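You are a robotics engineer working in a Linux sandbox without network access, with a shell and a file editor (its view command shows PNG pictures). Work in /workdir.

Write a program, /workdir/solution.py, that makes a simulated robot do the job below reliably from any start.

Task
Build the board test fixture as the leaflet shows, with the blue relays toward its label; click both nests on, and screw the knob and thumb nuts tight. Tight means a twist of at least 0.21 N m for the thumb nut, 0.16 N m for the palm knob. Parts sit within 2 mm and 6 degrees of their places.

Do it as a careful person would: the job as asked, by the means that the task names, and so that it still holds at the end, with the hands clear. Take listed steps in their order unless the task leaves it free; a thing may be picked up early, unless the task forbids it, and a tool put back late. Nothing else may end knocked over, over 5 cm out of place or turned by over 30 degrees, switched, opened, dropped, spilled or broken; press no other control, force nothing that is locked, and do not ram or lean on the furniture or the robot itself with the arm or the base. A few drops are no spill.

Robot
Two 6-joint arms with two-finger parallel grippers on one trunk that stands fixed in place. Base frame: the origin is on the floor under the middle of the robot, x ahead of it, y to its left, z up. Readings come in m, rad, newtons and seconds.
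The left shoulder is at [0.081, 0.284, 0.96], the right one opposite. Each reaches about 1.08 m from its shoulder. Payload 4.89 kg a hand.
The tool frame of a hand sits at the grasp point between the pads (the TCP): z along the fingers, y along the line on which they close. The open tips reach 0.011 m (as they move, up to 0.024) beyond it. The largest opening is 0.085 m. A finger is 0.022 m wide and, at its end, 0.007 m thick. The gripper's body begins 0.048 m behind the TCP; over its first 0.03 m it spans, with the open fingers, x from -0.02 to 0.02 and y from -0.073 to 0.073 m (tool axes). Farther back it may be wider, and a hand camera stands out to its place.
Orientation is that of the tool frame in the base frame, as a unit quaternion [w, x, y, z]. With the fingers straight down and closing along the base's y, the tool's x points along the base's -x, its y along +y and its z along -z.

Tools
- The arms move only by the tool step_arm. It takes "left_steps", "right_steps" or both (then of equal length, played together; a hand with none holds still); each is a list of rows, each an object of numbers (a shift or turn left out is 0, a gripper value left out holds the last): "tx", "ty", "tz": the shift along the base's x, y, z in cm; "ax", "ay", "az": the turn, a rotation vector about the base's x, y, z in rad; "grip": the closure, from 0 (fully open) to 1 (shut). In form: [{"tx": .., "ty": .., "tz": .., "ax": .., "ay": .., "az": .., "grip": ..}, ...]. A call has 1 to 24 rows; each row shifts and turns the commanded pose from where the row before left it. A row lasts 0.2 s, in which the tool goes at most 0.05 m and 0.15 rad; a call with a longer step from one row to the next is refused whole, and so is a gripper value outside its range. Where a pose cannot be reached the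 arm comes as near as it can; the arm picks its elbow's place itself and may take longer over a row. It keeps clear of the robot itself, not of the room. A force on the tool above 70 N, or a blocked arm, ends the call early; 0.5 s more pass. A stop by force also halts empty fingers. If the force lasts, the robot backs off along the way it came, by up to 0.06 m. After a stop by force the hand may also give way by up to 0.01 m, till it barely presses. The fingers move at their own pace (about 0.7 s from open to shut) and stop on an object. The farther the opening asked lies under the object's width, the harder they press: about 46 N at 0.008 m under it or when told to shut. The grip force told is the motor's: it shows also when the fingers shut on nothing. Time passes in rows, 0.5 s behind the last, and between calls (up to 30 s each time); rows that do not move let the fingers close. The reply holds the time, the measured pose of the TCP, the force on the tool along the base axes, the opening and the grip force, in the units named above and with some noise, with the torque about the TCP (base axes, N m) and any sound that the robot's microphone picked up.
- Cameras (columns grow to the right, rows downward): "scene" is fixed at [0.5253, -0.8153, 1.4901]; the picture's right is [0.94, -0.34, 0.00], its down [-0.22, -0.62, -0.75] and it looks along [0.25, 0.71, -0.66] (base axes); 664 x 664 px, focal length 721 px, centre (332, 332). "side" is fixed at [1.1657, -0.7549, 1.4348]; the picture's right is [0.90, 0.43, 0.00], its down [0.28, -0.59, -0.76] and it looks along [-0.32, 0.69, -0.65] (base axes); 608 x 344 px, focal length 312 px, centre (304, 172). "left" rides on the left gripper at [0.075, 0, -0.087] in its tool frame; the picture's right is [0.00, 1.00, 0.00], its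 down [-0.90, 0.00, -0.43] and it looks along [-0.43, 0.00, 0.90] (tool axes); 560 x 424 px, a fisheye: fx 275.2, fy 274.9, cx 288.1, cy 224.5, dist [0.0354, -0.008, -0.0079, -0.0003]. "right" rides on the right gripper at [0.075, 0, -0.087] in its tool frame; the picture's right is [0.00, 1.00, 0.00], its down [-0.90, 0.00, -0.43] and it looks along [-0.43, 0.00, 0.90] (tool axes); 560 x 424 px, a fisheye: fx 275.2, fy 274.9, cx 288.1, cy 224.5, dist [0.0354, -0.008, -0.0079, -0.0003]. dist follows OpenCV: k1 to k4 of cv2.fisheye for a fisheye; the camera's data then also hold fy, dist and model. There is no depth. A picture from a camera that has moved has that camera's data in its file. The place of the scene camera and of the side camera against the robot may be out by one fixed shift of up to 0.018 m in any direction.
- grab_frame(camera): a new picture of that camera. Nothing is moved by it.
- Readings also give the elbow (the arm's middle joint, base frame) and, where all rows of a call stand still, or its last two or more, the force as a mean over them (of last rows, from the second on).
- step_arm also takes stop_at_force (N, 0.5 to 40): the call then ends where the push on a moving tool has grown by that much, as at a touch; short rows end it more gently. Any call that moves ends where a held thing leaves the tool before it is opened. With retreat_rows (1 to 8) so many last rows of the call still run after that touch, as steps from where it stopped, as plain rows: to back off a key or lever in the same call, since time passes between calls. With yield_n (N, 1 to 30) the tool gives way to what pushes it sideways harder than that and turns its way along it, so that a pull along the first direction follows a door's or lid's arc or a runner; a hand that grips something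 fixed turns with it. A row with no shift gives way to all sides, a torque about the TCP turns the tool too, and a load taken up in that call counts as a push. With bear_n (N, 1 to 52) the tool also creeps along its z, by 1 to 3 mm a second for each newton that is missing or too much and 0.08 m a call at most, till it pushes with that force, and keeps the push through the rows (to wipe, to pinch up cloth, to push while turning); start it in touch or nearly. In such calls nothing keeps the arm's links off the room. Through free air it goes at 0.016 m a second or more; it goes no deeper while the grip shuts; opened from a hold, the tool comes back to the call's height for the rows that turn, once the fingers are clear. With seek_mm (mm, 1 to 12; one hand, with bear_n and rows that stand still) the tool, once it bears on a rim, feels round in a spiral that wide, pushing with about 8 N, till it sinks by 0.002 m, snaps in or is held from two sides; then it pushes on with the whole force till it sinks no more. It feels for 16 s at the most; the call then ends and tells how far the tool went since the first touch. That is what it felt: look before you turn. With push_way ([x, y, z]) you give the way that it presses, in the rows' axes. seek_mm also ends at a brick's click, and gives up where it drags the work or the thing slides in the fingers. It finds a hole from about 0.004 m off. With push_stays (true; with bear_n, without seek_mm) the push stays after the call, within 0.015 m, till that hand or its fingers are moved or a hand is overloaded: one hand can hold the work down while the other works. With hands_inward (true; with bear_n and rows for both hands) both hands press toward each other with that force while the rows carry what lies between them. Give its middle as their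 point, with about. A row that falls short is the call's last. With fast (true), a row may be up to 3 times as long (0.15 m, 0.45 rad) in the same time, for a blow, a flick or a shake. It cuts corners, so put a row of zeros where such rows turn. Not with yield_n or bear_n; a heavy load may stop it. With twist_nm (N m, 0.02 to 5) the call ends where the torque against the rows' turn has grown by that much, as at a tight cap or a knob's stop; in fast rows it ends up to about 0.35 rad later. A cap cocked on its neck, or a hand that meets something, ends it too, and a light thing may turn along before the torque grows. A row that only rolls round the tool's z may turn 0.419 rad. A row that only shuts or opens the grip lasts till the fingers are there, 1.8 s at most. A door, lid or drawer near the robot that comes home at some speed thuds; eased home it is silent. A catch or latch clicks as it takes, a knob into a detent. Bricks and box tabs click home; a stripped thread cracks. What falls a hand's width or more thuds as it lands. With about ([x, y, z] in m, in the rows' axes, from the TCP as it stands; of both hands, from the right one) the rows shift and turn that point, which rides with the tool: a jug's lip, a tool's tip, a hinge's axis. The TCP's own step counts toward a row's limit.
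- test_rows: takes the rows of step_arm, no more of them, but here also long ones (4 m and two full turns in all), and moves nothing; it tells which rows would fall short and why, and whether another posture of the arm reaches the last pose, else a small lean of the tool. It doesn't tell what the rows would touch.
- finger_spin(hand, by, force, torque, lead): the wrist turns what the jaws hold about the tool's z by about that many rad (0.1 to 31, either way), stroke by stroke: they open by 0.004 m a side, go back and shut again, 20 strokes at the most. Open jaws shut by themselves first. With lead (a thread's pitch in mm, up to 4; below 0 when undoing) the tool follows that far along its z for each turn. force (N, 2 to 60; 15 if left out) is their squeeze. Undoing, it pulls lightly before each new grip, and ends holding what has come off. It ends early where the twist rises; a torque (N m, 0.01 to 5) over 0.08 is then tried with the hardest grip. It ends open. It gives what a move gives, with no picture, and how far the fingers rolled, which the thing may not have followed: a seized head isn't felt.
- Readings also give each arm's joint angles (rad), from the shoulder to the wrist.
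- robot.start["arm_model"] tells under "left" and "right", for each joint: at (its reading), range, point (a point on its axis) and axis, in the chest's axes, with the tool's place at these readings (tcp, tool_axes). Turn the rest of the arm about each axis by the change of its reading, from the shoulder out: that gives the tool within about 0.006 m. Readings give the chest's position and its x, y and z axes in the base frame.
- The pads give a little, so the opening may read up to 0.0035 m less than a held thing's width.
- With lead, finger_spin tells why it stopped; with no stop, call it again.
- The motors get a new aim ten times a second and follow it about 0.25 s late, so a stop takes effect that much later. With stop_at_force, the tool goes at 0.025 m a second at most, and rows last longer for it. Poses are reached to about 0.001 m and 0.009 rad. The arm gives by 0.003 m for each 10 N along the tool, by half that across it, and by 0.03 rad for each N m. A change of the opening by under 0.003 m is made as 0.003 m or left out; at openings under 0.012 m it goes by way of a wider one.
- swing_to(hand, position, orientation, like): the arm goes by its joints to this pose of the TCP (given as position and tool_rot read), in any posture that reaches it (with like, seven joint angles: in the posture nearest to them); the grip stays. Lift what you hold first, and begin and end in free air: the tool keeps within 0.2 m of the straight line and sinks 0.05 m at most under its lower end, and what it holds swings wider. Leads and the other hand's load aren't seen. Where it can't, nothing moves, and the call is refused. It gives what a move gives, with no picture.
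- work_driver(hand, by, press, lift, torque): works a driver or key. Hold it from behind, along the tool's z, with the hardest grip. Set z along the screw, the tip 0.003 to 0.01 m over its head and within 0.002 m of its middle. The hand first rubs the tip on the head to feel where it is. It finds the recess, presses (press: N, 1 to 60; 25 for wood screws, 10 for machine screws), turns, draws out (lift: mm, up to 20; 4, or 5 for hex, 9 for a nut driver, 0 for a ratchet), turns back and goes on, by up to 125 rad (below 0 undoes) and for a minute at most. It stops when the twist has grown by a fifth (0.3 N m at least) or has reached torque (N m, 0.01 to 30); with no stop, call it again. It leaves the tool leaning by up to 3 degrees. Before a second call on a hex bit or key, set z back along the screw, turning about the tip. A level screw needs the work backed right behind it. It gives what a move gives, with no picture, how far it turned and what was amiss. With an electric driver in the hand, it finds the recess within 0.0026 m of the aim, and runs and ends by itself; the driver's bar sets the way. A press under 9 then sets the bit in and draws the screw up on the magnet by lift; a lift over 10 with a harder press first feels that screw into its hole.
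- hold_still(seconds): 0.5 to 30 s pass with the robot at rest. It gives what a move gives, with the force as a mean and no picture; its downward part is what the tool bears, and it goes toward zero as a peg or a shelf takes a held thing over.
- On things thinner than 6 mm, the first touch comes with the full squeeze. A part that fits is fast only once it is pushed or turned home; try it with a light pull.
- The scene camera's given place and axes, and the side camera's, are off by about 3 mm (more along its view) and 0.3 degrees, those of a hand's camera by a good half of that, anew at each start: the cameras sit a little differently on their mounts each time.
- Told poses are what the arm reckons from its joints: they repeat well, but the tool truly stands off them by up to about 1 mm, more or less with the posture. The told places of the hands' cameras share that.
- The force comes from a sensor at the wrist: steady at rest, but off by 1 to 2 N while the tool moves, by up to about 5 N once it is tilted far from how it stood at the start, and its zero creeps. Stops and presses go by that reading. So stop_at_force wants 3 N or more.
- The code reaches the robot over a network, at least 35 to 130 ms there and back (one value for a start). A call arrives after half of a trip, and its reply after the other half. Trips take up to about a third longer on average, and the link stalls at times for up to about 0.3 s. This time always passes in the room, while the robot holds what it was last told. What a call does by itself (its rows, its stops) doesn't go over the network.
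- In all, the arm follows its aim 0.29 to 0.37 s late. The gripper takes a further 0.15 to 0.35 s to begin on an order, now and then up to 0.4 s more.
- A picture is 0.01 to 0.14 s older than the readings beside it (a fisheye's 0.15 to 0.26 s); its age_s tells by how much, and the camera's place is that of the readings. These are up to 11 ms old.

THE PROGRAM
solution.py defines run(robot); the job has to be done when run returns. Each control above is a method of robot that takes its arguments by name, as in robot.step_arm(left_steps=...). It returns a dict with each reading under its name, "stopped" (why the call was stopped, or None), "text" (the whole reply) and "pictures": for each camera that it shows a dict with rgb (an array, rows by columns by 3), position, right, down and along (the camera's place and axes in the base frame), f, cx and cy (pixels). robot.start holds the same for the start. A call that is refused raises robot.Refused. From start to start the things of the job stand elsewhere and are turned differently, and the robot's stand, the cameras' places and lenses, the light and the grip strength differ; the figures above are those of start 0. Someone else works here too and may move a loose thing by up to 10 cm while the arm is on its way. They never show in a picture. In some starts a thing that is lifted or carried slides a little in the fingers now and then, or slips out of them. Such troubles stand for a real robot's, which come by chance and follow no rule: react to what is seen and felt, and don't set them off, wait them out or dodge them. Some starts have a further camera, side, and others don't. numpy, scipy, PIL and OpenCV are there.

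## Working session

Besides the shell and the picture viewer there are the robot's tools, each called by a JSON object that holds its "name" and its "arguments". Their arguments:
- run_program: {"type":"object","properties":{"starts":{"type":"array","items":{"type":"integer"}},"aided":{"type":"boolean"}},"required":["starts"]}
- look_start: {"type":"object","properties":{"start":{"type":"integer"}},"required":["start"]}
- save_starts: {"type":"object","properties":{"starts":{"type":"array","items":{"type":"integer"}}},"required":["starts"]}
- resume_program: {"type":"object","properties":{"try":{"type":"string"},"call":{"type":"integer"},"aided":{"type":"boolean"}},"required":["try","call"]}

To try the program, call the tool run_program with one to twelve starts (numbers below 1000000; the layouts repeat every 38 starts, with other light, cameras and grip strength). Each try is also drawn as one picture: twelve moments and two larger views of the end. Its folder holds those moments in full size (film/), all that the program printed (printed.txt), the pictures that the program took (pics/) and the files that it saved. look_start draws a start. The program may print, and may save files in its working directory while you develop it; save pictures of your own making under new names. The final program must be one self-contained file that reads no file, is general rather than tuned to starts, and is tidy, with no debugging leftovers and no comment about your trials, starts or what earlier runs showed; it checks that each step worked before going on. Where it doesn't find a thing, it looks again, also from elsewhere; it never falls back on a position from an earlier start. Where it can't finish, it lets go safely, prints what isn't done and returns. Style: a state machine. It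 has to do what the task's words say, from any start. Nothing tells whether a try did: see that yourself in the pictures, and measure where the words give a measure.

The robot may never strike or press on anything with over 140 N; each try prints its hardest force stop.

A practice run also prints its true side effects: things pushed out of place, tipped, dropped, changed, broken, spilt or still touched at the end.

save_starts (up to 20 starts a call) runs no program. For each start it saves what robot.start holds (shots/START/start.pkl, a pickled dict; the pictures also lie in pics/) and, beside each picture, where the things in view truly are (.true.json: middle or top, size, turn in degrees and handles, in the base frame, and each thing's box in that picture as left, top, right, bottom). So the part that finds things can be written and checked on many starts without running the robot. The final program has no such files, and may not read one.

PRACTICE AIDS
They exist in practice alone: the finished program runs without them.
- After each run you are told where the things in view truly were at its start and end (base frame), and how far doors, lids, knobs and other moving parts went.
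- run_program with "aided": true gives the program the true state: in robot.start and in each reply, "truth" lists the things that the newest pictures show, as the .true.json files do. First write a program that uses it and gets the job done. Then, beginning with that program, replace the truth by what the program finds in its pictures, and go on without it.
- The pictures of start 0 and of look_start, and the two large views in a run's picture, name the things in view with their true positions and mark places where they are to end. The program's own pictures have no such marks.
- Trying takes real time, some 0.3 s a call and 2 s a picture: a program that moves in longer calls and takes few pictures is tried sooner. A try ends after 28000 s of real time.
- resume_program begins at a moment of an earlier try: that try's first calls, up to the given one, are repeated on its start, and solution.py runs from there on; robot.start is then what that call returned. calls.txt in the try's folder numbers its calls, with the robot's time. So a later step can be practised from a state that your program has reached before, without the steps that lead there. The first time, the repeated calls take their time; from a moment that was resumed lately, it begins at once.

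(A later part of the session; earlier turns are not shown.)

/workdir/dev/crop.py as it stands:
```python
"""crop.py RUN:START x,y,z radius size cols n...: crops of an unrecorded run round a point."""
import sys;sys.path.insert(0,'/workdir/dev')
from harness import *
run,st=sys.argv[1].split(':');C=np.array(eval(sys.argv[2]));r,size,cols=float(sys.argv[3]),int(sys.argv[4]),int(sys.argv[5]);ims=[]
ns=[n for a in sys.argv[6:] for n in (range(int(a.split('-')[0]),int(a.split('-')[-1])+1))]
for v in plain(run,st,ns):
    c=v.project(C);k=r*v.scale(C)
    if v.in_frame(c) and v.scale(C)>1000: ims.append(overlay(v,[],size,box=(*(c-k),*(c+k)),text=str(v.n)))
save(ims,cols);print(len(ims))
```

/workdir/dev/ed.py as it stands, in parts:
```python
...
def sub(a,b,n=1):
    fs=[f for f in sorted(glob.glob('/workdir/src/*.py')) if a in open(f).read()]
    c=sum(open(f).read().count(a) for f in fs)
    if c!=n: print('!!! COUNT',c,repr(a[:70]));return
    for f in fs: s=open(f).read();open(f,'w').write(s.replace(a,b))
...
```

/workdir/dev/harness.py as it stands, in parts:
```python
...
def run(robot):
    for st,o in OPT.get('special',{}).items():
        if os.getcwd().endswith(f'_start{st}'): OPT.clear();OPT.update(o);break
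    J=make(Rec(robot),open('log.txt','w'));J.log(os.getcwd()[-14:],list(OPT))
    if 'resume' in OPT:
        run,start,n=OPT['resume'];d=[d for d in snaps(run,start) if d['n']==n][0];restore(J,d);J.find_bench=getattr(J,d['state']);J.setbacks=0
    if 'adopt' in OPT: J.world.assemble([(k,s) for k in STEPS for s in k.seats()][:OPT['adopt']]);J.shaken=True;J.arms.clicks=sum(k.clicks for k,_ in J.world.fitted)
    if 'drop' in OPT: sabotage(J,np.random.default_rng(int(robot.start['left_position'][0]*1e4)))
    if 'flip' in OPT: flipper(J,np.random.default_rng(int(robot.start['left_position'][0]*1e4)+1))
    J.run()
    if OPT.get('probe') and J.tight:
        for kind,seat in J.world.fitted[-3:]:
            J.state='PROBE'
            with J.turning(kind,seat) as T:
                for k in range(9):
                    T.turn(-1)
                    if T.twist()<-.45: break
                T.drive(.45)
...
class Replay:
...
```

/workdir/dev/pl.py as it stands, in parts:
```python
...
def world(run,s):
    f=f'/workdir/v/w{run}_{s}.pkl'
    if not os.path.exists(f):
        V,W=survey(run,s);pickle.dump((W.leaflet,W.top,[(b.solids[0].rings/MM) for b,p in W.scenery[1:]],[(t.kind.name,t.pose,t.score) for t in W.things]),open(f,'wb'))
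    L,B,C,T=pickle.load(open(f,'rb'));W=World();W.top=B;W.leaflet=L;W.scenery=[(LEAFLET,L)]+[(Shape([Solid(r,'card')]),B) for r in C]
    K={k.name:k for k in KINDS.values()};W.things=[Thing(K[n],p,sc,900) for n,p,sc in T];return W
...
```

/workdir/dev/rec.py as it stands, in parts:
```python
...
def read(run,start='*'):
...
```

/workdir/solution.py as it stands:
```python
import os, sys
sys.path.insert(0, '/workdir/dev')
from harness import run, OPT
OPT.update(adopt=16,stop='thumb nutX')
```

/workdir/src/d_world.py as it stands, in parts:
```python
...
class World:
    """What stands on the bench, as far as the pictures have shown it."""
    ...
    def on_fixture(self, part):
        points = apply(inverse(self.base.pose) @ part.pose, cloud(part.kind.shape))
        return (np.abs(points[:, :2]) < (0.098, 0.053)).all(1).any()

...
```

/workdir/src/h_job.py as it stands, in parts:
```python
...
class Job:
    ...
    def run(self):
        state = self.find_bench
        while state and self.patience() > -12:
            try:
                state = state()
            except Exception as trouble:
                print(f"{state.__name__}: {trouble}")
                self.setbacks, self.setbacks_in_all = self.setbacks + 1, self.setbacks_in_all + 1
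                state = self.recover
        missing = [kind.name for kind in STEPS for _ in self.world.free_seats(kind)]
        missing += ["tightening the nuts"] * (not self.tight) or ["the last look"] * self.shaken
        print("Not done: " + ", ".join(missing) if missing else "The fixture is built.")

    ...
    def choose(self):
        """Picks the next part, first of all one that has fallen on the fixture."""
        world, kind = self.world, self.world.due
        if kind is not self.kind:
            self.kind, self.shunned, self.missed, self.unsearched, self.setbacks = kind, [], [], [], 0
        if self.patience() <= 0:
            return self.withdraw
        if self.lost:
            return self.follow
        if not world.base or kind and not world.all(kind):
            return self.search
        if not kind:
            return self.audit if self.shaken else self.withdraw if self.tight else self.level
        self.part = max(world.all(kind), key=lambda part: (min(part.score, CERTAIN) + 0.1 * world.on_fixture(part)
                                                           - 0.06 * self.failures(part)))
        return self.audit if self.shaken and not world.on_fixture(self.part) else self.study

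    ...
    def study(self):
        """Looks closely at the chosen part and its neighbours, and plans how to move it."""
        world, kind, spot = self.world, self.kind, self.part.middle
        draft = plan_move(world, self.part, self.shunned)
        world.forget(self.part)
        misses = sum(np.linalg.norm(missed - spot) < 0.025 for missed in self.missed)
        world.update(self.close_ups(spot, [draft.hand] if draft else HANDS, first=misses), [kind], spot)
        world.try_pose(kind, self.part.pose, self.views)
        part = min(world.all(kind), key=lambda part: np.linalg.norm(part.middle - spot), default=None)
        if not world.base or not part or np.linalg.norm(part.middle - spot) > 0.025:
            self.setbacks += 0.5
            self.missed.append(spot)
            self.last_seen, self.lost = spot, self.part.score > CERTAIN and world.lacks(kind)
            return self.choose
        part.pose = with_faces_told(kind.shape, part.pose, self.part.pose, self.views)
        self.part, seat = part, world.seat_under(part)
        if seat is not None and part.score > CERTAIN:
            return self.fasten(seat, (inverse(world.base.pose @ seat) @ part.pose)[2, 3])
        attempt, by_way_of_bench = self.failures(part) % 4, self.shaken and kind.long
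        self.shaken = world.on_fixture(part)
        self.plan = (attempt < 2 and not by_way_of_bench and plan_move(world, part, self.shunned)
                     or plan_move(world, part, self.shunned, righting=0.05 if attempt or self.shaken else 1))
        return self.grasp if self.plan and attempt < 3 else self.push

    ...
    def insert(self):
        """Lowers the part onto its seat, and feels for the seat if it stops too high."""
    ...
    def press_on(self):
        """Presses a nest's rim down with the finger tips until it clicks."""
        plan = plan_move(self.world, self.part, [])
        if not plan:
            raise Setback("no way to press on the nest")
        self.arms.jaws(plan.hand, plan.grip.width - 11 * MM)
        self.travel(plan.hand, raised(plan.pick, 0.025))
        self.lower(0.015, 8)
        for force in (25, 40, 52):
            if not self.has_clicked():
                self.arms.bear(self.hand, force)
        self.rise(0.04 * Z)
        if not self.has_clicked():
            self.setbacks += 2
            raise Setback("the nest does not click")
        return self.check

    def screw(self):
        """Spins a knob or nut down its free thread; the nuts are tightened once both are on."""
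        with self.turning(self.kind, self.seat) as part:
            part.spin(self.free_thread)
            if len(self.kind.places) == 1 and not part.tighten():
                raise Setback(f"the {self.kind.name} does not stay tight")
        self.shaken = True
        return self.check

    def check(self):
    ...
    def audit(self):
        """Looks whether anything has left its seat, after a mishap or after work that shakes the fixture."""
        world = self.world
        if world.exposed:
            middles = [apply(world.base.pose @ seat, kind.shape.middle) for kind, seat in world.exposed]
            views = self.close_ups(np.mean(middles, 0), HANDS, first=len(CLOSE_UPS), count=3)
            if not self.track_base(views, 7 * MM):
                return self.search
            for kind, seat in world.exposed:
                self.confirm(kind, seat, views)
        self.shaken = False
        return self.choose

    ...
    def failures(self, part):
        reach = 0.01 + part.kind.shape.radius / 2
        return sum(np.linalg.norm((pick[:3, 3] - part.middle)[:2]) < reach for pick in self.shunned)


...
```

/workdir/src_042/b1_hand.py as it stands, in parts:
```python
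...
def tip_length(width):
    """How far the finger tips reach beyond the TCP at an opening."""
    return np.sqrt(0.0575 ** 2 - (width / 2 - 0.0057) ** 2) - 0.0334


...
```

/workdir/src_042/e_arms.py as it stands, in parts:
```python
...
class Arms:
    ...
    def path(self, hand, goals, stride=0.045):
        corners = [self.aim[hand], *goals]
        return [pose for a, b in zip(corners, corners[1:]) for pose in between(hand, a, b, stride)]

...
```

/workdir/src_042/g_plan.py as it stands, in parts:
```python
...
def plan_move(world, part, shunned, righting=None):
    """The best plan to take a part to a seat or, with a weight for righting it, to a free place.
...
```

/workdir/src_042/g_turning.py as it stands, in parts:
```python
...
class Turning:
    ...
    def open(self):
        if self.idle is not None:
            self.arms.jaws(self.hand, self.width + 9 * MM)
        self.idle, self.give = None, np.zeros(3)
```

```bash
cd /workdir && cat runs/049_start296/log.txt | tail; cat src/e_arms.py
```

```text
[0] s/049_start296 ['adopt', 'stop']


# ---------------------------------------------------------------- arms

DOWN = frame(np.diag([-1.0, 1.0, -1.0]))
SIDE = {"left": 1, "right": -1}
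OTHER = {"left": "right", "right": "left"}
ARM_AXIS = {hand: np.array([0.06, 0.42 * SIDE[hand], 0.96]) for hand in HANDS}
ARM_LENGTH, ARM_OFFSET, WRIST_LINK, TOOL_LINK = 0.816, 0.134, 0.1, 0.242
ROLL_LIMIT = 2.9


class Setback(Exception):
    """A step did not work as planned."""


class Posture:
    """How an arm stands for one tool pose or a stack of them."""

    def __init__(self, hand, tools):
        pointing, back = tools[..., :3, 2], -tools[..., :3, 0]
        self.wrist = tools[..., :3, 3] - TOOL_LINK * pointing
        out = self.wrist - ARM_AXIS[hand]
        radius = np.maximum(np.hypot(out[..., 0], out[..., 1]), 0.14)
        self.azimuth = np.arctan2(out[..., 1], out[..., 0]) + SIDE[hand] * np.arcsin(ARM_OFFSET / radius)
        leftward = np.stack([-np.sin(self.azimuth), np.cos(self.azimuth), 0 * radius], -1)
        ahead = unit(np.cross(pointing, leftward))
        self.bend = self.wrist - WRIST_LINK * ahead
        self.forearm = self.bend + SIDE[hand] * ARM_OFFSET * leftward
        span = np.linalg.norm(self.forearm - ARM_AXIS[hand], axis=-1)
        self.slack = np.minimum(ARM_LENGTH - span, np.minimum(span - 0.14, radius - 0.27))
        self.roll = np.arctan2(-(np.cross(ahead, back) * pointing).sum(-1), (ahead * back).sum(-1))


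def tool_pose(at, heading=0.0, lean=(0, 0, 0)):
    return shift(at) @ turn(lean) @ turn(Z * heading) @ DOWN


def tool_coordinates(hand, tool):
    """Position, heading as wound up in the wrist, and lean of a tool pose."""
    upright = aligned(tool, Z, -Z)
    posture = Posture(hand, tool)
    wound = posture.azimuth + posture.roll
    heading = np.arctan2(-upright[1, 0], -upright[0, 0])
    heading = wound + (heading - wound + np.pi) % (2 * np.pi) - np.pi
    return np.r_[tool[:3, 3], heading, gap(upright, tool)[3:]]


def between(hand, start, goal, stride=0.045):
    """Poses from one to another in steps that fit a row and keep the wrist in its range."""
    a, b = tool_coordinates(hand, start), tool_coordinates(hand, goal)
    turning = np.hypot(b[3] - a[3], np.linalg.norm(b[4:] - a[4:])) + 0.4 * np.linalg.norm(b[4:] - a[4:])
    count = int(max(np.linalg.norm(b[:3] - a[:3]) / stride, turning / 0.148)) + 1
    return [tool_pose(c[:3], c[3], c[4:]) for c in np.linspace(a, b, count + 1)[1:]]


def within_reach(hand, tool):
    """Draws a pose in toward the shoulder until the arm reaches it."""
    for _ in range(4):
        lacking = 0.006 - Posture(hand, tool).slack
        inward = (ARM_AXIS[hand] - tool[:3, 3]) * (1, 1, 0)
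        if lacking > 0:
            tool = shift(unit(inward) * lacking * np.sign(np.linalg.norm(inward) - 0.55)) @ tool
    return tool


class Arms:
    """The robot's controls in terms of tool poses."""

    def __init__(self, robot):
        self.robot, self.reading, self.clicks = robot, robot.start, 0
        self.aim = {hand: self.tool(hand) for hand in HANDS}
        self.told_mounts, self.mount_errors, self.casts = ({hand: [] for hand in HANDS} for _ in range(3))

    def tool(self, hand):
        rot = Rotation.from_quat(np.roll(self.reading[hand + "_tool_rot"], -1)).as_matrix()
        return frame(rot, self.reading[hand + "_position"])

    def width(self, hand):
        return self.reading[hand + "_gripper_width"]

    def wrench(self, hand):
        return np.r_[self.reading[hand + "_wrist_force"], self.reading[hand + "_wrist_torque"]]

    def expect_at(self, hand, tool, tolerance=6 * MM):
        off = gap(tool, self.tool(hand))
        if np.linalg.norm(off[:3]) > tolerance or np.linalg.norm(off[3:]) > 3 * DEG:
            raise Setback(f"the {hand} hand was held up")

    def call(self, control, **arguments):
        """Runs a control and tells why it stopped early, if it did."""
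        self.reading = getattr(self.robot, control)(**arguments)
        self.clicks += "snap" in str(self.reading.get("heard"))
        for hand in HANDS:
            off = gap(self.aim[hand], self.tool(hand))
            strayed = np.linalg.norm(off[:3]) > 1.5 * MM or np.linalg.norm(off[3:]) > 1.5 * DEG
            self.aim[hand] = nudged(self.aim[hand], off if strayed else 0.5 * off)
        return self.reading["stopped"]

    def path(self, hand, goals, stride=0.045):
        corners = [self.aim[hand], *goals]
        return [pose for a, b in zip(corners, corners[1:]) for pose in between(hand, a, b, stride)]

    def play(self, paths, **options):
        """Moves the hands through lists of poses, a row for each."""
        pace = 3 if options.get("fast") else 1
        for first in range(0, max(map(len, paths.values())), 24):
            count = min(24, max(map(len, paths.values())) - first)
            steps = {hand + "_steps": [self._row(hand, path[min(first + k, len(path) - 1)], pace) for k in range(count)]
                     for hand, path in paths.items()}
            stopped = self.call("step_arm", **steps, **options)
            if stopped:
                return stopped
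        return None

    def _row(self, hand, pose, pace):
        step = gap(self.aim[hand], pose)
        step /= max(1, np.linalg.norm(step[:3]) / pace / 0.0499, np.linalg.norm(step[3:]) / pace / 0.1499)
        self.aim[hand] = nudged(self.aim[hand], step)
        return dict(zip(("tx", "ty", "tz", "ax", "ay", "az"), map(float, step * (100, 100, 100, 1, 1, 1))))

    def move(self, hand, *goals, stride=0.045, **options):
        path = self.path(hand, goals, stride)
        return self.play({hand: path + path[-1:] * 2}, **options)

    def bear(self, hand, force, **options):
        """Pushes straight down on the spot."""
        rows = {hand + "_steps": [{"tz": 0.0}] * 4}
        return self.call("step_arm", **rows, bear_n=force, push_way=[0, 0, -1], **options)

    def jaws(self, hand, width):
        return self.call("step_arm", **{hand + "_steps": [{"grip": float(np.clip(1 - width / OPEN, 0, 1))}]})

    def look(self, hand, load=()):
        """Takes a picture; the first ones also calibrate the camera by the finger pads and the bench."""
        picture = self.robot.grab_frame(camera=hand)["pictures"][hand]
        axes = np.column_stack([picture[name] for name in ("right", "down", "along")])
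        told = frame(Rotation.from_matrix(axes).as_matrix(), picture["position"])
        self.told_mounts[hand].append(gap(MOUNT, inverse(self.tool(hand)) @ told))
        tool = told @ inverse(nudged(MOUNT, np.median(self.told_mounts[hand], axis=0)))
        if self.width(hand) > OPEN - MM and len(self.casts[hand]) < 15:
            raw = View(hand, picture, tool, MOUNT, self.width(hand))
            pads = fit(*raw.riders[0], [raw], leeway((3, 3, 3), (0.01, 0.01, 0.01)), 6 * MM)
            self.mount_errors[hand].append((inverse(tool) @ pads)[:3, 3])
            self.casts[hand].append(raw.cast)
        return self.develop(hand, picture, tool, self.width(hand), load)

    def develop(self, hand, picture, tool, width, load=()):
        mount = shift(-np.median(self.mount_errors[hand], axis=0)) @ MOUNT
        return View(hand, picture, tool, mount, width, np.median(self.casts[hand], axis=0), load)
```

```bash
cd /workdir && sed -i "s/;J.shaken=True;J.arms.clicks/;J.shaken=True;[J.arms.jaws(h,OPEN) for h in HANDS];J.arms.clicks/" dev/harness.py
```

```text
(no output)
```

{"name": "resume_program", "arguments": {"try": "042_start296", "call": 491, "aided": true}}

```text
start 296: the program ran to its end; ended at 1530 s after 237 calls; force stops 0; side effects: none; picture: runs/050_start296/film.png
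truly, at the start (base frame, m): fixture base middle [0.605, -0.032, 0.791], turned 178.0 degrees; relay board middle [0.652, -0.439, 0.748], turned 43.0 degrees; brass pillar middle [0.542, 0.284, 0.76], turned -155.0 degrees; brass pillar middle [0.82, 0.34, 0.76], turned 8.0 degrees; brass pillar middle [0.635, 0.052, 0.76], turned 42.0 degrees; brass pillar middle [0.678, 0.383, 0.76], turned -28.0 degrees; probe plate middle [0.794, -0.274, 0.764], turned -91.0 degrees; press plate middle [0.704, -0.273, 0.769], turned -91.0 degrees; probe block middle [0.577, 0.1, 0.749], turned -66.0 degrees; spring sleeve middle [0.533, 0.184, 0.755], turned 49.0 degrees; presser pin middle [0.755, 0.075, 0.756], turned 103.0 degrees; probe block middle [0.803, -0.02, 0.749], turned -74.0 degrees; spring sleeve middle [0.668, 0.329, 0.755], turned 141.0 degrees; presser pin middle [0.774, -0.061, 0.756], turned 90.0 degrees; board nest middle [0.94, 0.38, 0.745], turned -8.0 degrees; thumb nut middle [0.649, -0.145, 0.747], turned -105.0 degrees
truly, at the end (base frame, m): fixture base middle [0.605, -0.032, 0.791], turned 178.0 degrees; relay board middle [0.605, -0.032, 0.768], turned 178.0 degrees; brass pillar middle [0.656, -0.053, 0.77], turned -120.0 degrees; brass pillar middle [0.554, -0.011, 0.77], turned 27.0 degrees; brass pillar middle [0.552, -0.049, 0.77], turned -60.0 degrees; probe plate middle [0.605, -0.032, 0.787], turned 178.0 degrees; press plate middle [0.605, -0.032, 0.83], turned 178.0 degrees; probe block middle [0.631, -0.033, 0.79], turned -2.0 degrees; spring sleeve middle [0.679, -0.035, 0.806], turned 29.0 degrees; presser pin middle [0.579, -0.03, 0.823], turned 126.0 degrees; probe block middle [0.579, -0.031, 0.79], turned -2.0 degrees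; spring sleeve middle [0.531, -0.03, 0.806], turned 112.0 degrees; presser pin middle [0.642, -0.039, 0.816], turned -140.0 degrees; board nest middle [0.579, -0.031, 0.797], turned -2.0 degrees; thumb nut middle [0.649, -0.145, 0.747], turned -105.0 degrees; board nest middle [0.631, -0.033, 0.797], turned -3.0 degrees
audit: the presser pin is not in its place
push: no way to get at the presser pin
push: no way to get at the presser pin
push: no way to get at the presser pin
push: no way to get at the presser pin
push: no way to get at the presser pin
grasp: the fingers missed the presser pin
push: no way to get at the presser pin
push: no way to get at the presser pin
grasp: the presser pin slipped out
push: no way to get at the presser pin
grasp: the fingers missed the presser pin
Not done: presser pin, thumb nut, thumb nut, tightening the nuts
```

```bash
cd /workdir && mv runs/050_start296/pics runs/050_start296/keep; cut -c1-190 runs/050_start296/log.txt | head -70; sed -n 1,40p src/b1_hand.py; grep -n "^def " dev/lib.py
```

```text
[0] s/050_start296 ['adopt', 'stop']
[30] survey > choose ([], 5, [806.0, -0.9]) 
[36]   base [0.1, 0.5, -1.0, -0.0, -0.0, 0.0]
[36]   SITS False presser pin 3 0.15 empty [] ERR(-11,3,7;0/5)
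[41]   base [-0.1, -0.6, 1.3, -0.1, 0.0, -0.1]
[41]   SITS False presser pin 2 0.17 empty [] ERR(-11,3,8;0/5)
[41] audit SETBACK the presser pin is not in its place 
[42] recover > choose  
[47] follow > choose  []
[51] study > choose presser pin [634.5, -42.8, 827.7] up0.09 s0.67  ERR(-7,-7,12;85/5) cpu22 t1016 real2 
[55] follow > choose  [([633.5, -42.0, 825.3], 0.74)]
[59] study > push presser pin [634.3, -42.3, 825.8] up0.08 s0.67  ERR(-7,-6,10;85/5) cpu29 t1031 real2 
[64] push > choose  
[70] study > choose presser pin [637.7, -62.0, 825.8] up0.08 s0.67  ERR(-3,-27,9;85/5) cpu37 t1058 real2 
[73] follow > choose  [([641.3, -34.6, 816.3], 0.8)]
[77] study > push presser pin [640.5, -34.5, 816.3] up1.00 s0.72  ERR(-1,0,-1;0/5) cpu49 t1072 real3 
[77] push SETBACK no way to get at the presser pin 
[78] recover > choose  
[82] study > push presser pin [640.6, -34.7, 816.8] up1.00 s0.74  ERR(-0,0,-0;0/5) cpu61 t1091 real3 
[82] push SETBACK no way to get at the presser pin 
[83] recover > choose  
[87] study > push presser pin [640.9, -34.5, 816.5] up1.00 s0.75  ERR(-0,1,-0;0/5) cpu73 t1108 real4 
[87] push SETBACK no way to get at the presser pin 
[88] recover > choose  
[92] study > push presser pin [640.8, -34.3, 817.0] up1.00 s0.70  ERR(-0,1,0;0/5) cpu87 t1126 real4 
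[92] push SETBACK no way to get at the presser pin 
[93] recover > choose  
[97] study > push presser pin [640.9, -34.0, 816.0] up1.00 s0.77  ERR(-0,1,-1;0/5) cpu102 t1145 real4 
[97] push SETBACK no way to get at the presser pin 
[98] recover > choose  
[102] study > push presser pin [640.6, -34.8, 817.5] up1.00 s0.70  ERR(-0,0,0;0/5) cpu114 t1166 real5 
[108] push > choose  
[114] study > push presser pin [640.9, -35.8, 817.3] up1.00 s0.69  ERR(-0,0,1;0/5) cpu126 t1211 real6 
[120] push > choose  
[126] study > grasp presser pin [640.8, -37.9, 829.6] up1.00 s0.58 l c1.4 lean0/0 g6/2 ERR(-0,0,14;0/5) cpu139 t1251 real7 
[133] grasp SETBACK the fingers missed the presser pin 
[134] recover > choose  
[139] study > push presser pin [640.3, -38.3, 816.1] up0.99 s0.75  err(-1,-0,0;8/5) cpu146 t1288 real7 
[139] push SETBACK no way to get at the presser pin 
[140] recover > choose  
[144] study > push presser pin [646.6, -37.5, 815.3] up0.92 s0.71  ERR(6,0,-1;23/5) cpu156 t1302 real7 
[144] push SETBACK no way to get at the presser pin 
[145] recover > choose  
[149] study > push presser pin [645.9, -37.1, 817.5] up0.93 s0.60  ERR(5,1,2;22/5) cpu170 t1318 real8 
[155] push > choose  
[161] study > push presser pin [634.1, -36.1, 818.8] up0.85 s0.72  ERR(-7,2,3;32/5) cpu178 t1361 real9 
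[167] push > choose  
[173] study > choose presser pin [637.6, -16.4, 818.8] up0.85 s0.72  ERR(-3,24,3;32/5) cpu185 t1396 real9 
[179] follow > choose  []
[183] study > choose presser pin [641.5, -37.3, 823.3] up1.00 s0.70  ERR(1,3,7;0/5) cpu195 t1415 real10 
[187] follow > choose  [([641.7, -35.6, 815.3], 0.68)]
[191] study > grasp presser pin [641.6, -37.6, 822.0] up1.00 s0.74 r c2.2 lean0/0 g6/2 ERR(1,2,6;0/5) cpu201 t1430 real10 
[198] grasp SETBACK the presser pin slipped out stopped in row 6 (right hand): the held thing left the tool; the commanded pose is now the
[199] recover > choose  
[208] follow > choose  []
[212] study > push presser pin [642.4, -36.5, 816.2] up1.00 s0.78  ERR(-1,2,-2;0/5) cpu217 t1468 real11 
[212] push SETBACK no way to get at the presser pin 
[213] recover > choose  
[217] study > push presser pin [635.5, -39.1, 820.9] up0.62 s0.75  ERR(-8,-1,3;52/5) cpu225 t1484 real11 
[222] push > choose  
[229] study > grasp presser pin [642.5, -38.1, 826.5] up1.00 s0.72 r c0.5 lean0/0 g6/6 RELAY ERR(1,1,10;0/5) cpu231 t1511 real12 
[235] grasp SETBACK the fingers missed the presser pin 
[236] recover > choose  
[237] withdraw > None  


# ---------------------------------------------------------------- the gripper's shape

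OPEN = 0.0852


def tip_length(width):
    """How far the finger tips reach beyond the TCP at an opening."""
    return np.sqrt(0.0575 ** 2 - (width / 2 - 0.0057) ** 2) - 0.0334


def gripper_link(side, joints, half_width):
    """A flat piece of a finger, drawn round joints given as the tool's y, z and a radius."""
    corners = [(side * (y + r * np.cos(a)), z + r * np.sin(a))
               for y, z, r in joints for a in np.arange(8) * np.pi / 4]
    outline = cv2.convexHull(np.array(corners, np.float32))[:, 0]
    return Solid([[(x, y, z) for y, z in outline] for x in (-half_width, half_width)], UNTRACKED)


def hand_shape(width):
    return hand_shape_mm(round(width / MM, 1))


@lru_cache(64)
def hand_shape_mm(opening):
    half, tip = opening / 2, tip_length(opening * MM) / MM
    swing = np.arcsin((half - 5.7) / 57.5) - 0.57
    pivot, knuckle, heel = (13.2, -77.9, 6.5), (half + 7.5, tip - 44.5, 6.2), (half + 25.5, tip - 51, 5.2)
    crank = (30.6 + 31.8 * np.cos(swing), -84 - 31.8 * np.sin(swing), 6)
    solids = [Solid([rectangle(70, 84, -90), rectangle(40, 66, -57), rectangle(30, 46, -52)], UNTRACKED)]
    for side in (1, -1):
        pad = [rectangle(length, 6.6, tip - back, (0, side * (half + 3.4)))
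               for back, length in ((37.4, 22), (3.4, 22), (0, 16))]
        solids += [Solid(pad, "black"),
                   gripper_link(side, [(half + 10, tip - 8.6, 3), (half + 11, tip - 44, 3)], 7.5),
                   gripper_link(side, [knuckle, heel], 13.5),
                   gripper_link(side, [knuckle, pivot], 19.5),
                   gripper_link(side, [heel, crank], 13.5)]
    return Shape(solids, spacing=1.5 * MM, creases=False)
5:def told(p): return frame(Rotation.from_matrix(np.c_[p['right'],p['down'],p['along']]).as_matrix(),p['position'])
6:def truth(i):
11:def overlay(view,bodies,size=420,others=None,pad=8,box=None,hand=True,text=''):
25:def save(ims,cols=4,f='/workdir/v/a.png'):
30:def pics(run,start='*'):
37:def mounts(P):
46:def views(run,start='*',sel=None):
53:def at(x,y,yaw,z=BENCH): return shift((x,y,z))@turn(Z*yaw*DEG)
54:def mm(g): return np.r_[g[:3]*1e3,g[3:]/DEG]
55:def plain(run,start,ns,width=.0851):
```

```bash
cd /workdir && python3 - <<'E'
import sys;sys.path.insert(0,'dev')
from harness import *
R=Replay('050',296,9999)
for i in range(193,200):
    c,k,r=R.L[i]
    if c=='grab_frame': print(i,c);continue
    print(i,r['time'],r['right_position'],r['right_wrist_force'],r['right_gripper_width'],r['right_grasp_force'],r.get('heard'),(r['stopped'] or '')[:60],len(k['right_steps']))
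print(tip_length(.014),tip_length(.026))
E
python3 dev/crop.py 050:296 .638,-.036,.831 .03 300 4 0-1 >/dev/null 2>&1; ls runs/050_start296/keep | grep png | tr '\n' ' ' | cut -c1-900
```

```text
193 1435.8 [0.6413, -0.037, 0.9039] [1.4, -0.7, 0.0] 0.0263 0.1 None  5
194 1437.5 [0.6413, -0.0377, 0.8901] [0.4, -0.6, 0.2] 0.0263 0.1 None  3
195 grab_frame
196 1440.3 [0.6411, -0.0368, 0.8527] [0.2, 0.5, 1.3] 0.0263 0.0 None  7
197 1442.1 [0.6431, -0.0364, 0.8544] [5.3, 1.1, 5.8] 0.0137 34.4 None  1
198 1444.0 [0.6413, -0.0366, 0.8815] [0.2, 0.2, 0.3] 0.0047 0.1 None stopped in row 6 (right hand): the held thing left the tool; 6
199 1445.5 [0.6409, -0.0367, 0.9042] [0.7, 0.0, -0.1] 0.0047 0.1 None  3
0.024085302469413872 0.023634726263917494
551_left.png 552_right.png 554_left.png 555_right.png 558_left.png 560_left.png 562_left.png 564_left.png 566_left.png 569_right.png 571_right.png 573_right.png 576_right.png 578_right.png 580_right.png 582_right.png 584_right.png 586_right.png 589_left.png 593_right.png 595_right.png 598_right.png 600_right.png 602_right.png 604_right.png 606_right.png 608_right.png 617_right.png 619_right.png 620_right.png 622_right.png 625_right.png 627_right.png 630_right.png 632_right.png 635_right.png 637_right.png 640_right.png 642_right.png 646_right.png 648_right.png 651_right.png 653_right.png 664_right.png 666_right.png 676_right.png 678_right.png 684_left.png 690_right.png 692_right.png 695_right.png 697_right.png 700_right.png 702_right.png 713_right.png 715_right.png 725_right.png 727_right.png 729_right.png 731_right.png 734_right.png 736_right.png 738_right.png 740_right.png 742_right.png
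```

```bash
cd /workdir && grep -n "1440.3" runs/050_start296/calls.txt; cat > solution.py <<'E'
def run(robot):
    def show(tag, s):
        r = robot.grab_frame(camera="right")
        T = [(t["centre"], t.get("tilt")) for t in r.get("truth", []) if "pin" in t["name"] and t["centre"][0] > .6]
        print(tag, s["right_position"], s["right_wrist_force"], s["right_gripper_width"], s["right_grasp_force"], (s["stopped"] or "")[:50], T)
        return s
    go = lambda *rows, **k: robot.step_arm(right_steps=list(rows), **k)
    show("start", robot.start)
    for sq, dz in ((3.3, 0), (3.3, -0.1), (10, 0)):
        if dz: show("down", go({"tz": dz}, {}))
        show("pinch", go({"grip": 1 - (14 - sq) / 85.2}))
        z0 = robot.start["right_position"][2]
        for k in range(4):
            s = show("up", go({"tz": .5}, {"tz": .5}))
            if s["right_gripper_width"] < .012: break
        else: return
        go({"grip": 1 - 26 / 85.2})
        go({"tz": (z0 - s["right_position"][2]) * 100}, {}, stop_at_force=6)
E
```

```text
687:687 1440.3 s step_arm
```

{"name": "resume_program", "arguments": {"try": "050_start296", "call": 687, "aided": true}}

```text
start 296: the program ran to its end; ended at 1463 s after 25 calls; force stops 0; side effects: jig press plate is still touched; picture: runs/051_start296/film.png
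truly, at the start (base frame, m): fixture base middle [0.605, -0.032, 0.791], turned 178.0 degrees; relay board middle [0.652, -0.439, 0.748], turned 43.0 degrees; brass pillar middle [0.542, 0.284, 0.76], turned -155.0 degrees; brass pillar middle [0.82, 0.34, 0.76], turned 8.0 degrees; brass pillar middle [0.635, 0.052, 0.76], turned 42.0 degrees; brass pillar middle [0.678, 0.383, 0.76], turned -28.0 degrees; probe plate middle [0.794, -0.274, 0.764], turned -91.0 degrees; press plate middle [0.704, -0.273, 0.769], turned -91.0 degrees; probe block middle [0.577, 0.1, 0.749], turned -66.0 degrees; spring sleeve middle [0.533, 0.184, 0.755], turned 49.0 degrees; presser pin middle [0.755, 0.075, 0.756], turned 103.0 degrees; probe block middle [0.803, -0.02, 0.749], turned -74.0 degrees; spring sleeve middle [0.668, 0.329, 0.755], turned 141.0 degrees; presser pin middle [0.774, -0.061, 0.756], turned 90.0 degrees; board nest middle [0.94, 0.38, 0.745], turned -8.0 degrees; thumb nut middle [0.649, -0.145, 0.747], turned -105.0 degrees
truly, at the end (base frame, m): fixture base middle [0.605, -0.032, 0.791], turned 178.0 degrees; relay board middle [0.605, -0.032, 0.768], turned 178.0 degrees; brass pillar middle [0.656, -0.053, 0.77], turned -120.0 degrees; brass pillar middle [0.554, -0.011, 0.77], turned 27.0 degrees; brass pillar middle [0.552, -0.049, 0.77], turned -60.0 degrees; probe plate middle [0.605, -0.032, 0.787], turned 178.0 degrees; press plate middle [0.605, -0.032, 0.831], turned 178.0 degrees; probe block middle [0.631, -0.033, 0.79], turned -2.0 degrees; spring sleeve middle [0.679, -0.035, 0.806], turned 29.0 degrees; presser pin middle [0.579, -0.031, 0.823], turned 107.0 degrees; probe block middle [0.579, -0.031, 0.79], turned -2.0 degrees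; spring sleeve middle [0.531, -0.029, 0.806], turned 111.0 degrees; presser pin middle [0.643, -0.038, 0.818], turned -139.0 degrees; board nest middle [0.579, -0.031, 0.797], turned -2.0 degrees; thumb nut middle [0.649, -0.145, 0.747], turned -105.0 degrees; board nest middle [0.631, -0.033, 0.796], turned -2.0 degrees
start [0.6412, -0.0368, 0.8524] [0.2, 0.5, 1.3] 0.0263 0.1  [([0.641, -0.039, 0.816], 5)]
pinch [0.6433, -0.0361, 0.8587] [7.1, 2.6, 11.7] 0.0112 0.1  [([0.644, -0.036, 0.819], 6)]
up [0.6408, -0.037, 0.8618] [0.9, -0.4, 0.1] 0.0108 0.1  [([0.644, -0.037, 0.818], 5)]
down [0.641, -0.0368, 0.8535] [0.2, 0.0, 3.1] 0.0259 0.7  [([0.643, -0.039, 0.818], 5)]
pinch [0.642, -0.0379, 0.8535] [2.9, -0.8, 3.8] 0.0137 16.8  [([0.643, -0.039, 0.818], 6)]
up [0.642, -0.0372, 0.8617] [4.3, -0.2, -0.9] 0.0137 18.2  [([0.644, -0.036, 0.825], 4)]
up [0.6413, -0.037, 0.8701] [0.8, 0.7, -0.6] 0.0094 0.0 stopped in row 2 (right hand): the held thing left [([0.645, -0.035, 0.818], 5)]
pinch [0.641, -0.037, 0.854] [0.4, -0.9, 2.9] 0.0137 36.5  [([0.643, -0.037, 0.818], 5)]
up [0.6409, -0.0374, 0.8632] [0.7, 0.5, -0.9] 0.0137 35.6  [([0.643, -0.035, 0.826], 8)]
up [0.641, -0.037, 0.8677] [0.8, 0.0, 0.4] 0.0043 0.0 stopped in row 1 (right hand): the held thing left [([0.643, -0.036, 0.818], 5)]
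```

```bash
cd /workdir && python3 - <<'E'
import sys;sys.path.insert(0,'dev')
from ed import *
sub('''        missing += ["tightening the nuts"] * (not self.tight) or ["the last look"] * self.shaken
''','''        if self.unchecked or not self.tight:
            missing.append("the last check" if self.tight else "tightening the nuts")
''')
sub('''        self.shaken = True
        return self.check
''','''        return self.check
''')
sub('''            self.kind, self.shunned, self.missed, self.unsearched, self.setbacks = kind, [], [], [], 0
''','''            self.kind, self.unchecked, self.setbacks = kind, True, 0
            self.shunned, self.missed, self.unsearched = [], [], []
''')
sub('''        attempt, by_way_of_bench = self.failures(part) % 4, self.shaken and kind.long
        self.shaken = world.on_fixture(part)
        self.plan = (attempt < 2 and not by_way_of_bench and plan_move(world, part, self.shunned)
                     or plan_move(world, part, self.shunned, righting=0.05 if attempt or self.shaken else 1))
''','''        attempt, on_fixture = self.failures(part) % 4, world.on_fixture(part)
        self.unchecked = self.unchecked or on_fixture
        self.plan = (attempt < 2 and not (kind.long and self.unchecked) and plan_move(world, part, self.shunned)
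                     or plan_move(world, part, self.shunned, righting=0.05 if attempt or on_fixture else 1))
''')
sub('after a mishap or after work that shakes the fixture."""','after each step of the leaflet and after a mishap."""')
p='src/h_job.py';s=open(p).read();open(p,'w').write(s.replace('shaken','unchecked'))
E
sed -i 's/shaken/unchecked/g' dev/harness.py; python3 dev/build.py; grep -n unchecked solution.py; awk 'length>120' solution.py; python3 -m pyflakes solution.py 2>&1 | head
```

```text
1782:        self.holding = self.unchecked = self.lost = self.tight = False
1796:        if self.unchecked or not self.tight:
1832:            self.kind, self.unchecked, self.setbacks = kind, True, 0
1841:            return self.audit if self.unchecked else self.withdraw if self.tight else self.level
1844:        return self.audit if self.unchecked and not world.on_fixture(self.part) else self.study
1885:        self.unchecked = self.unchecked or on_fixture
1886:        self.plan = (attempt < 2 and not (kind.long and self.unchecked) and plan_move(world, part, self.shunned)
2050:        self.unchecked = False
2069:        self.tight = self.unchecked = all(held)
2086:        self.unchecked = True
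python3.13: No module named pyflakes
```

```bash
cd /workdir && cp -r src src_052
```

```text
(no output)
```

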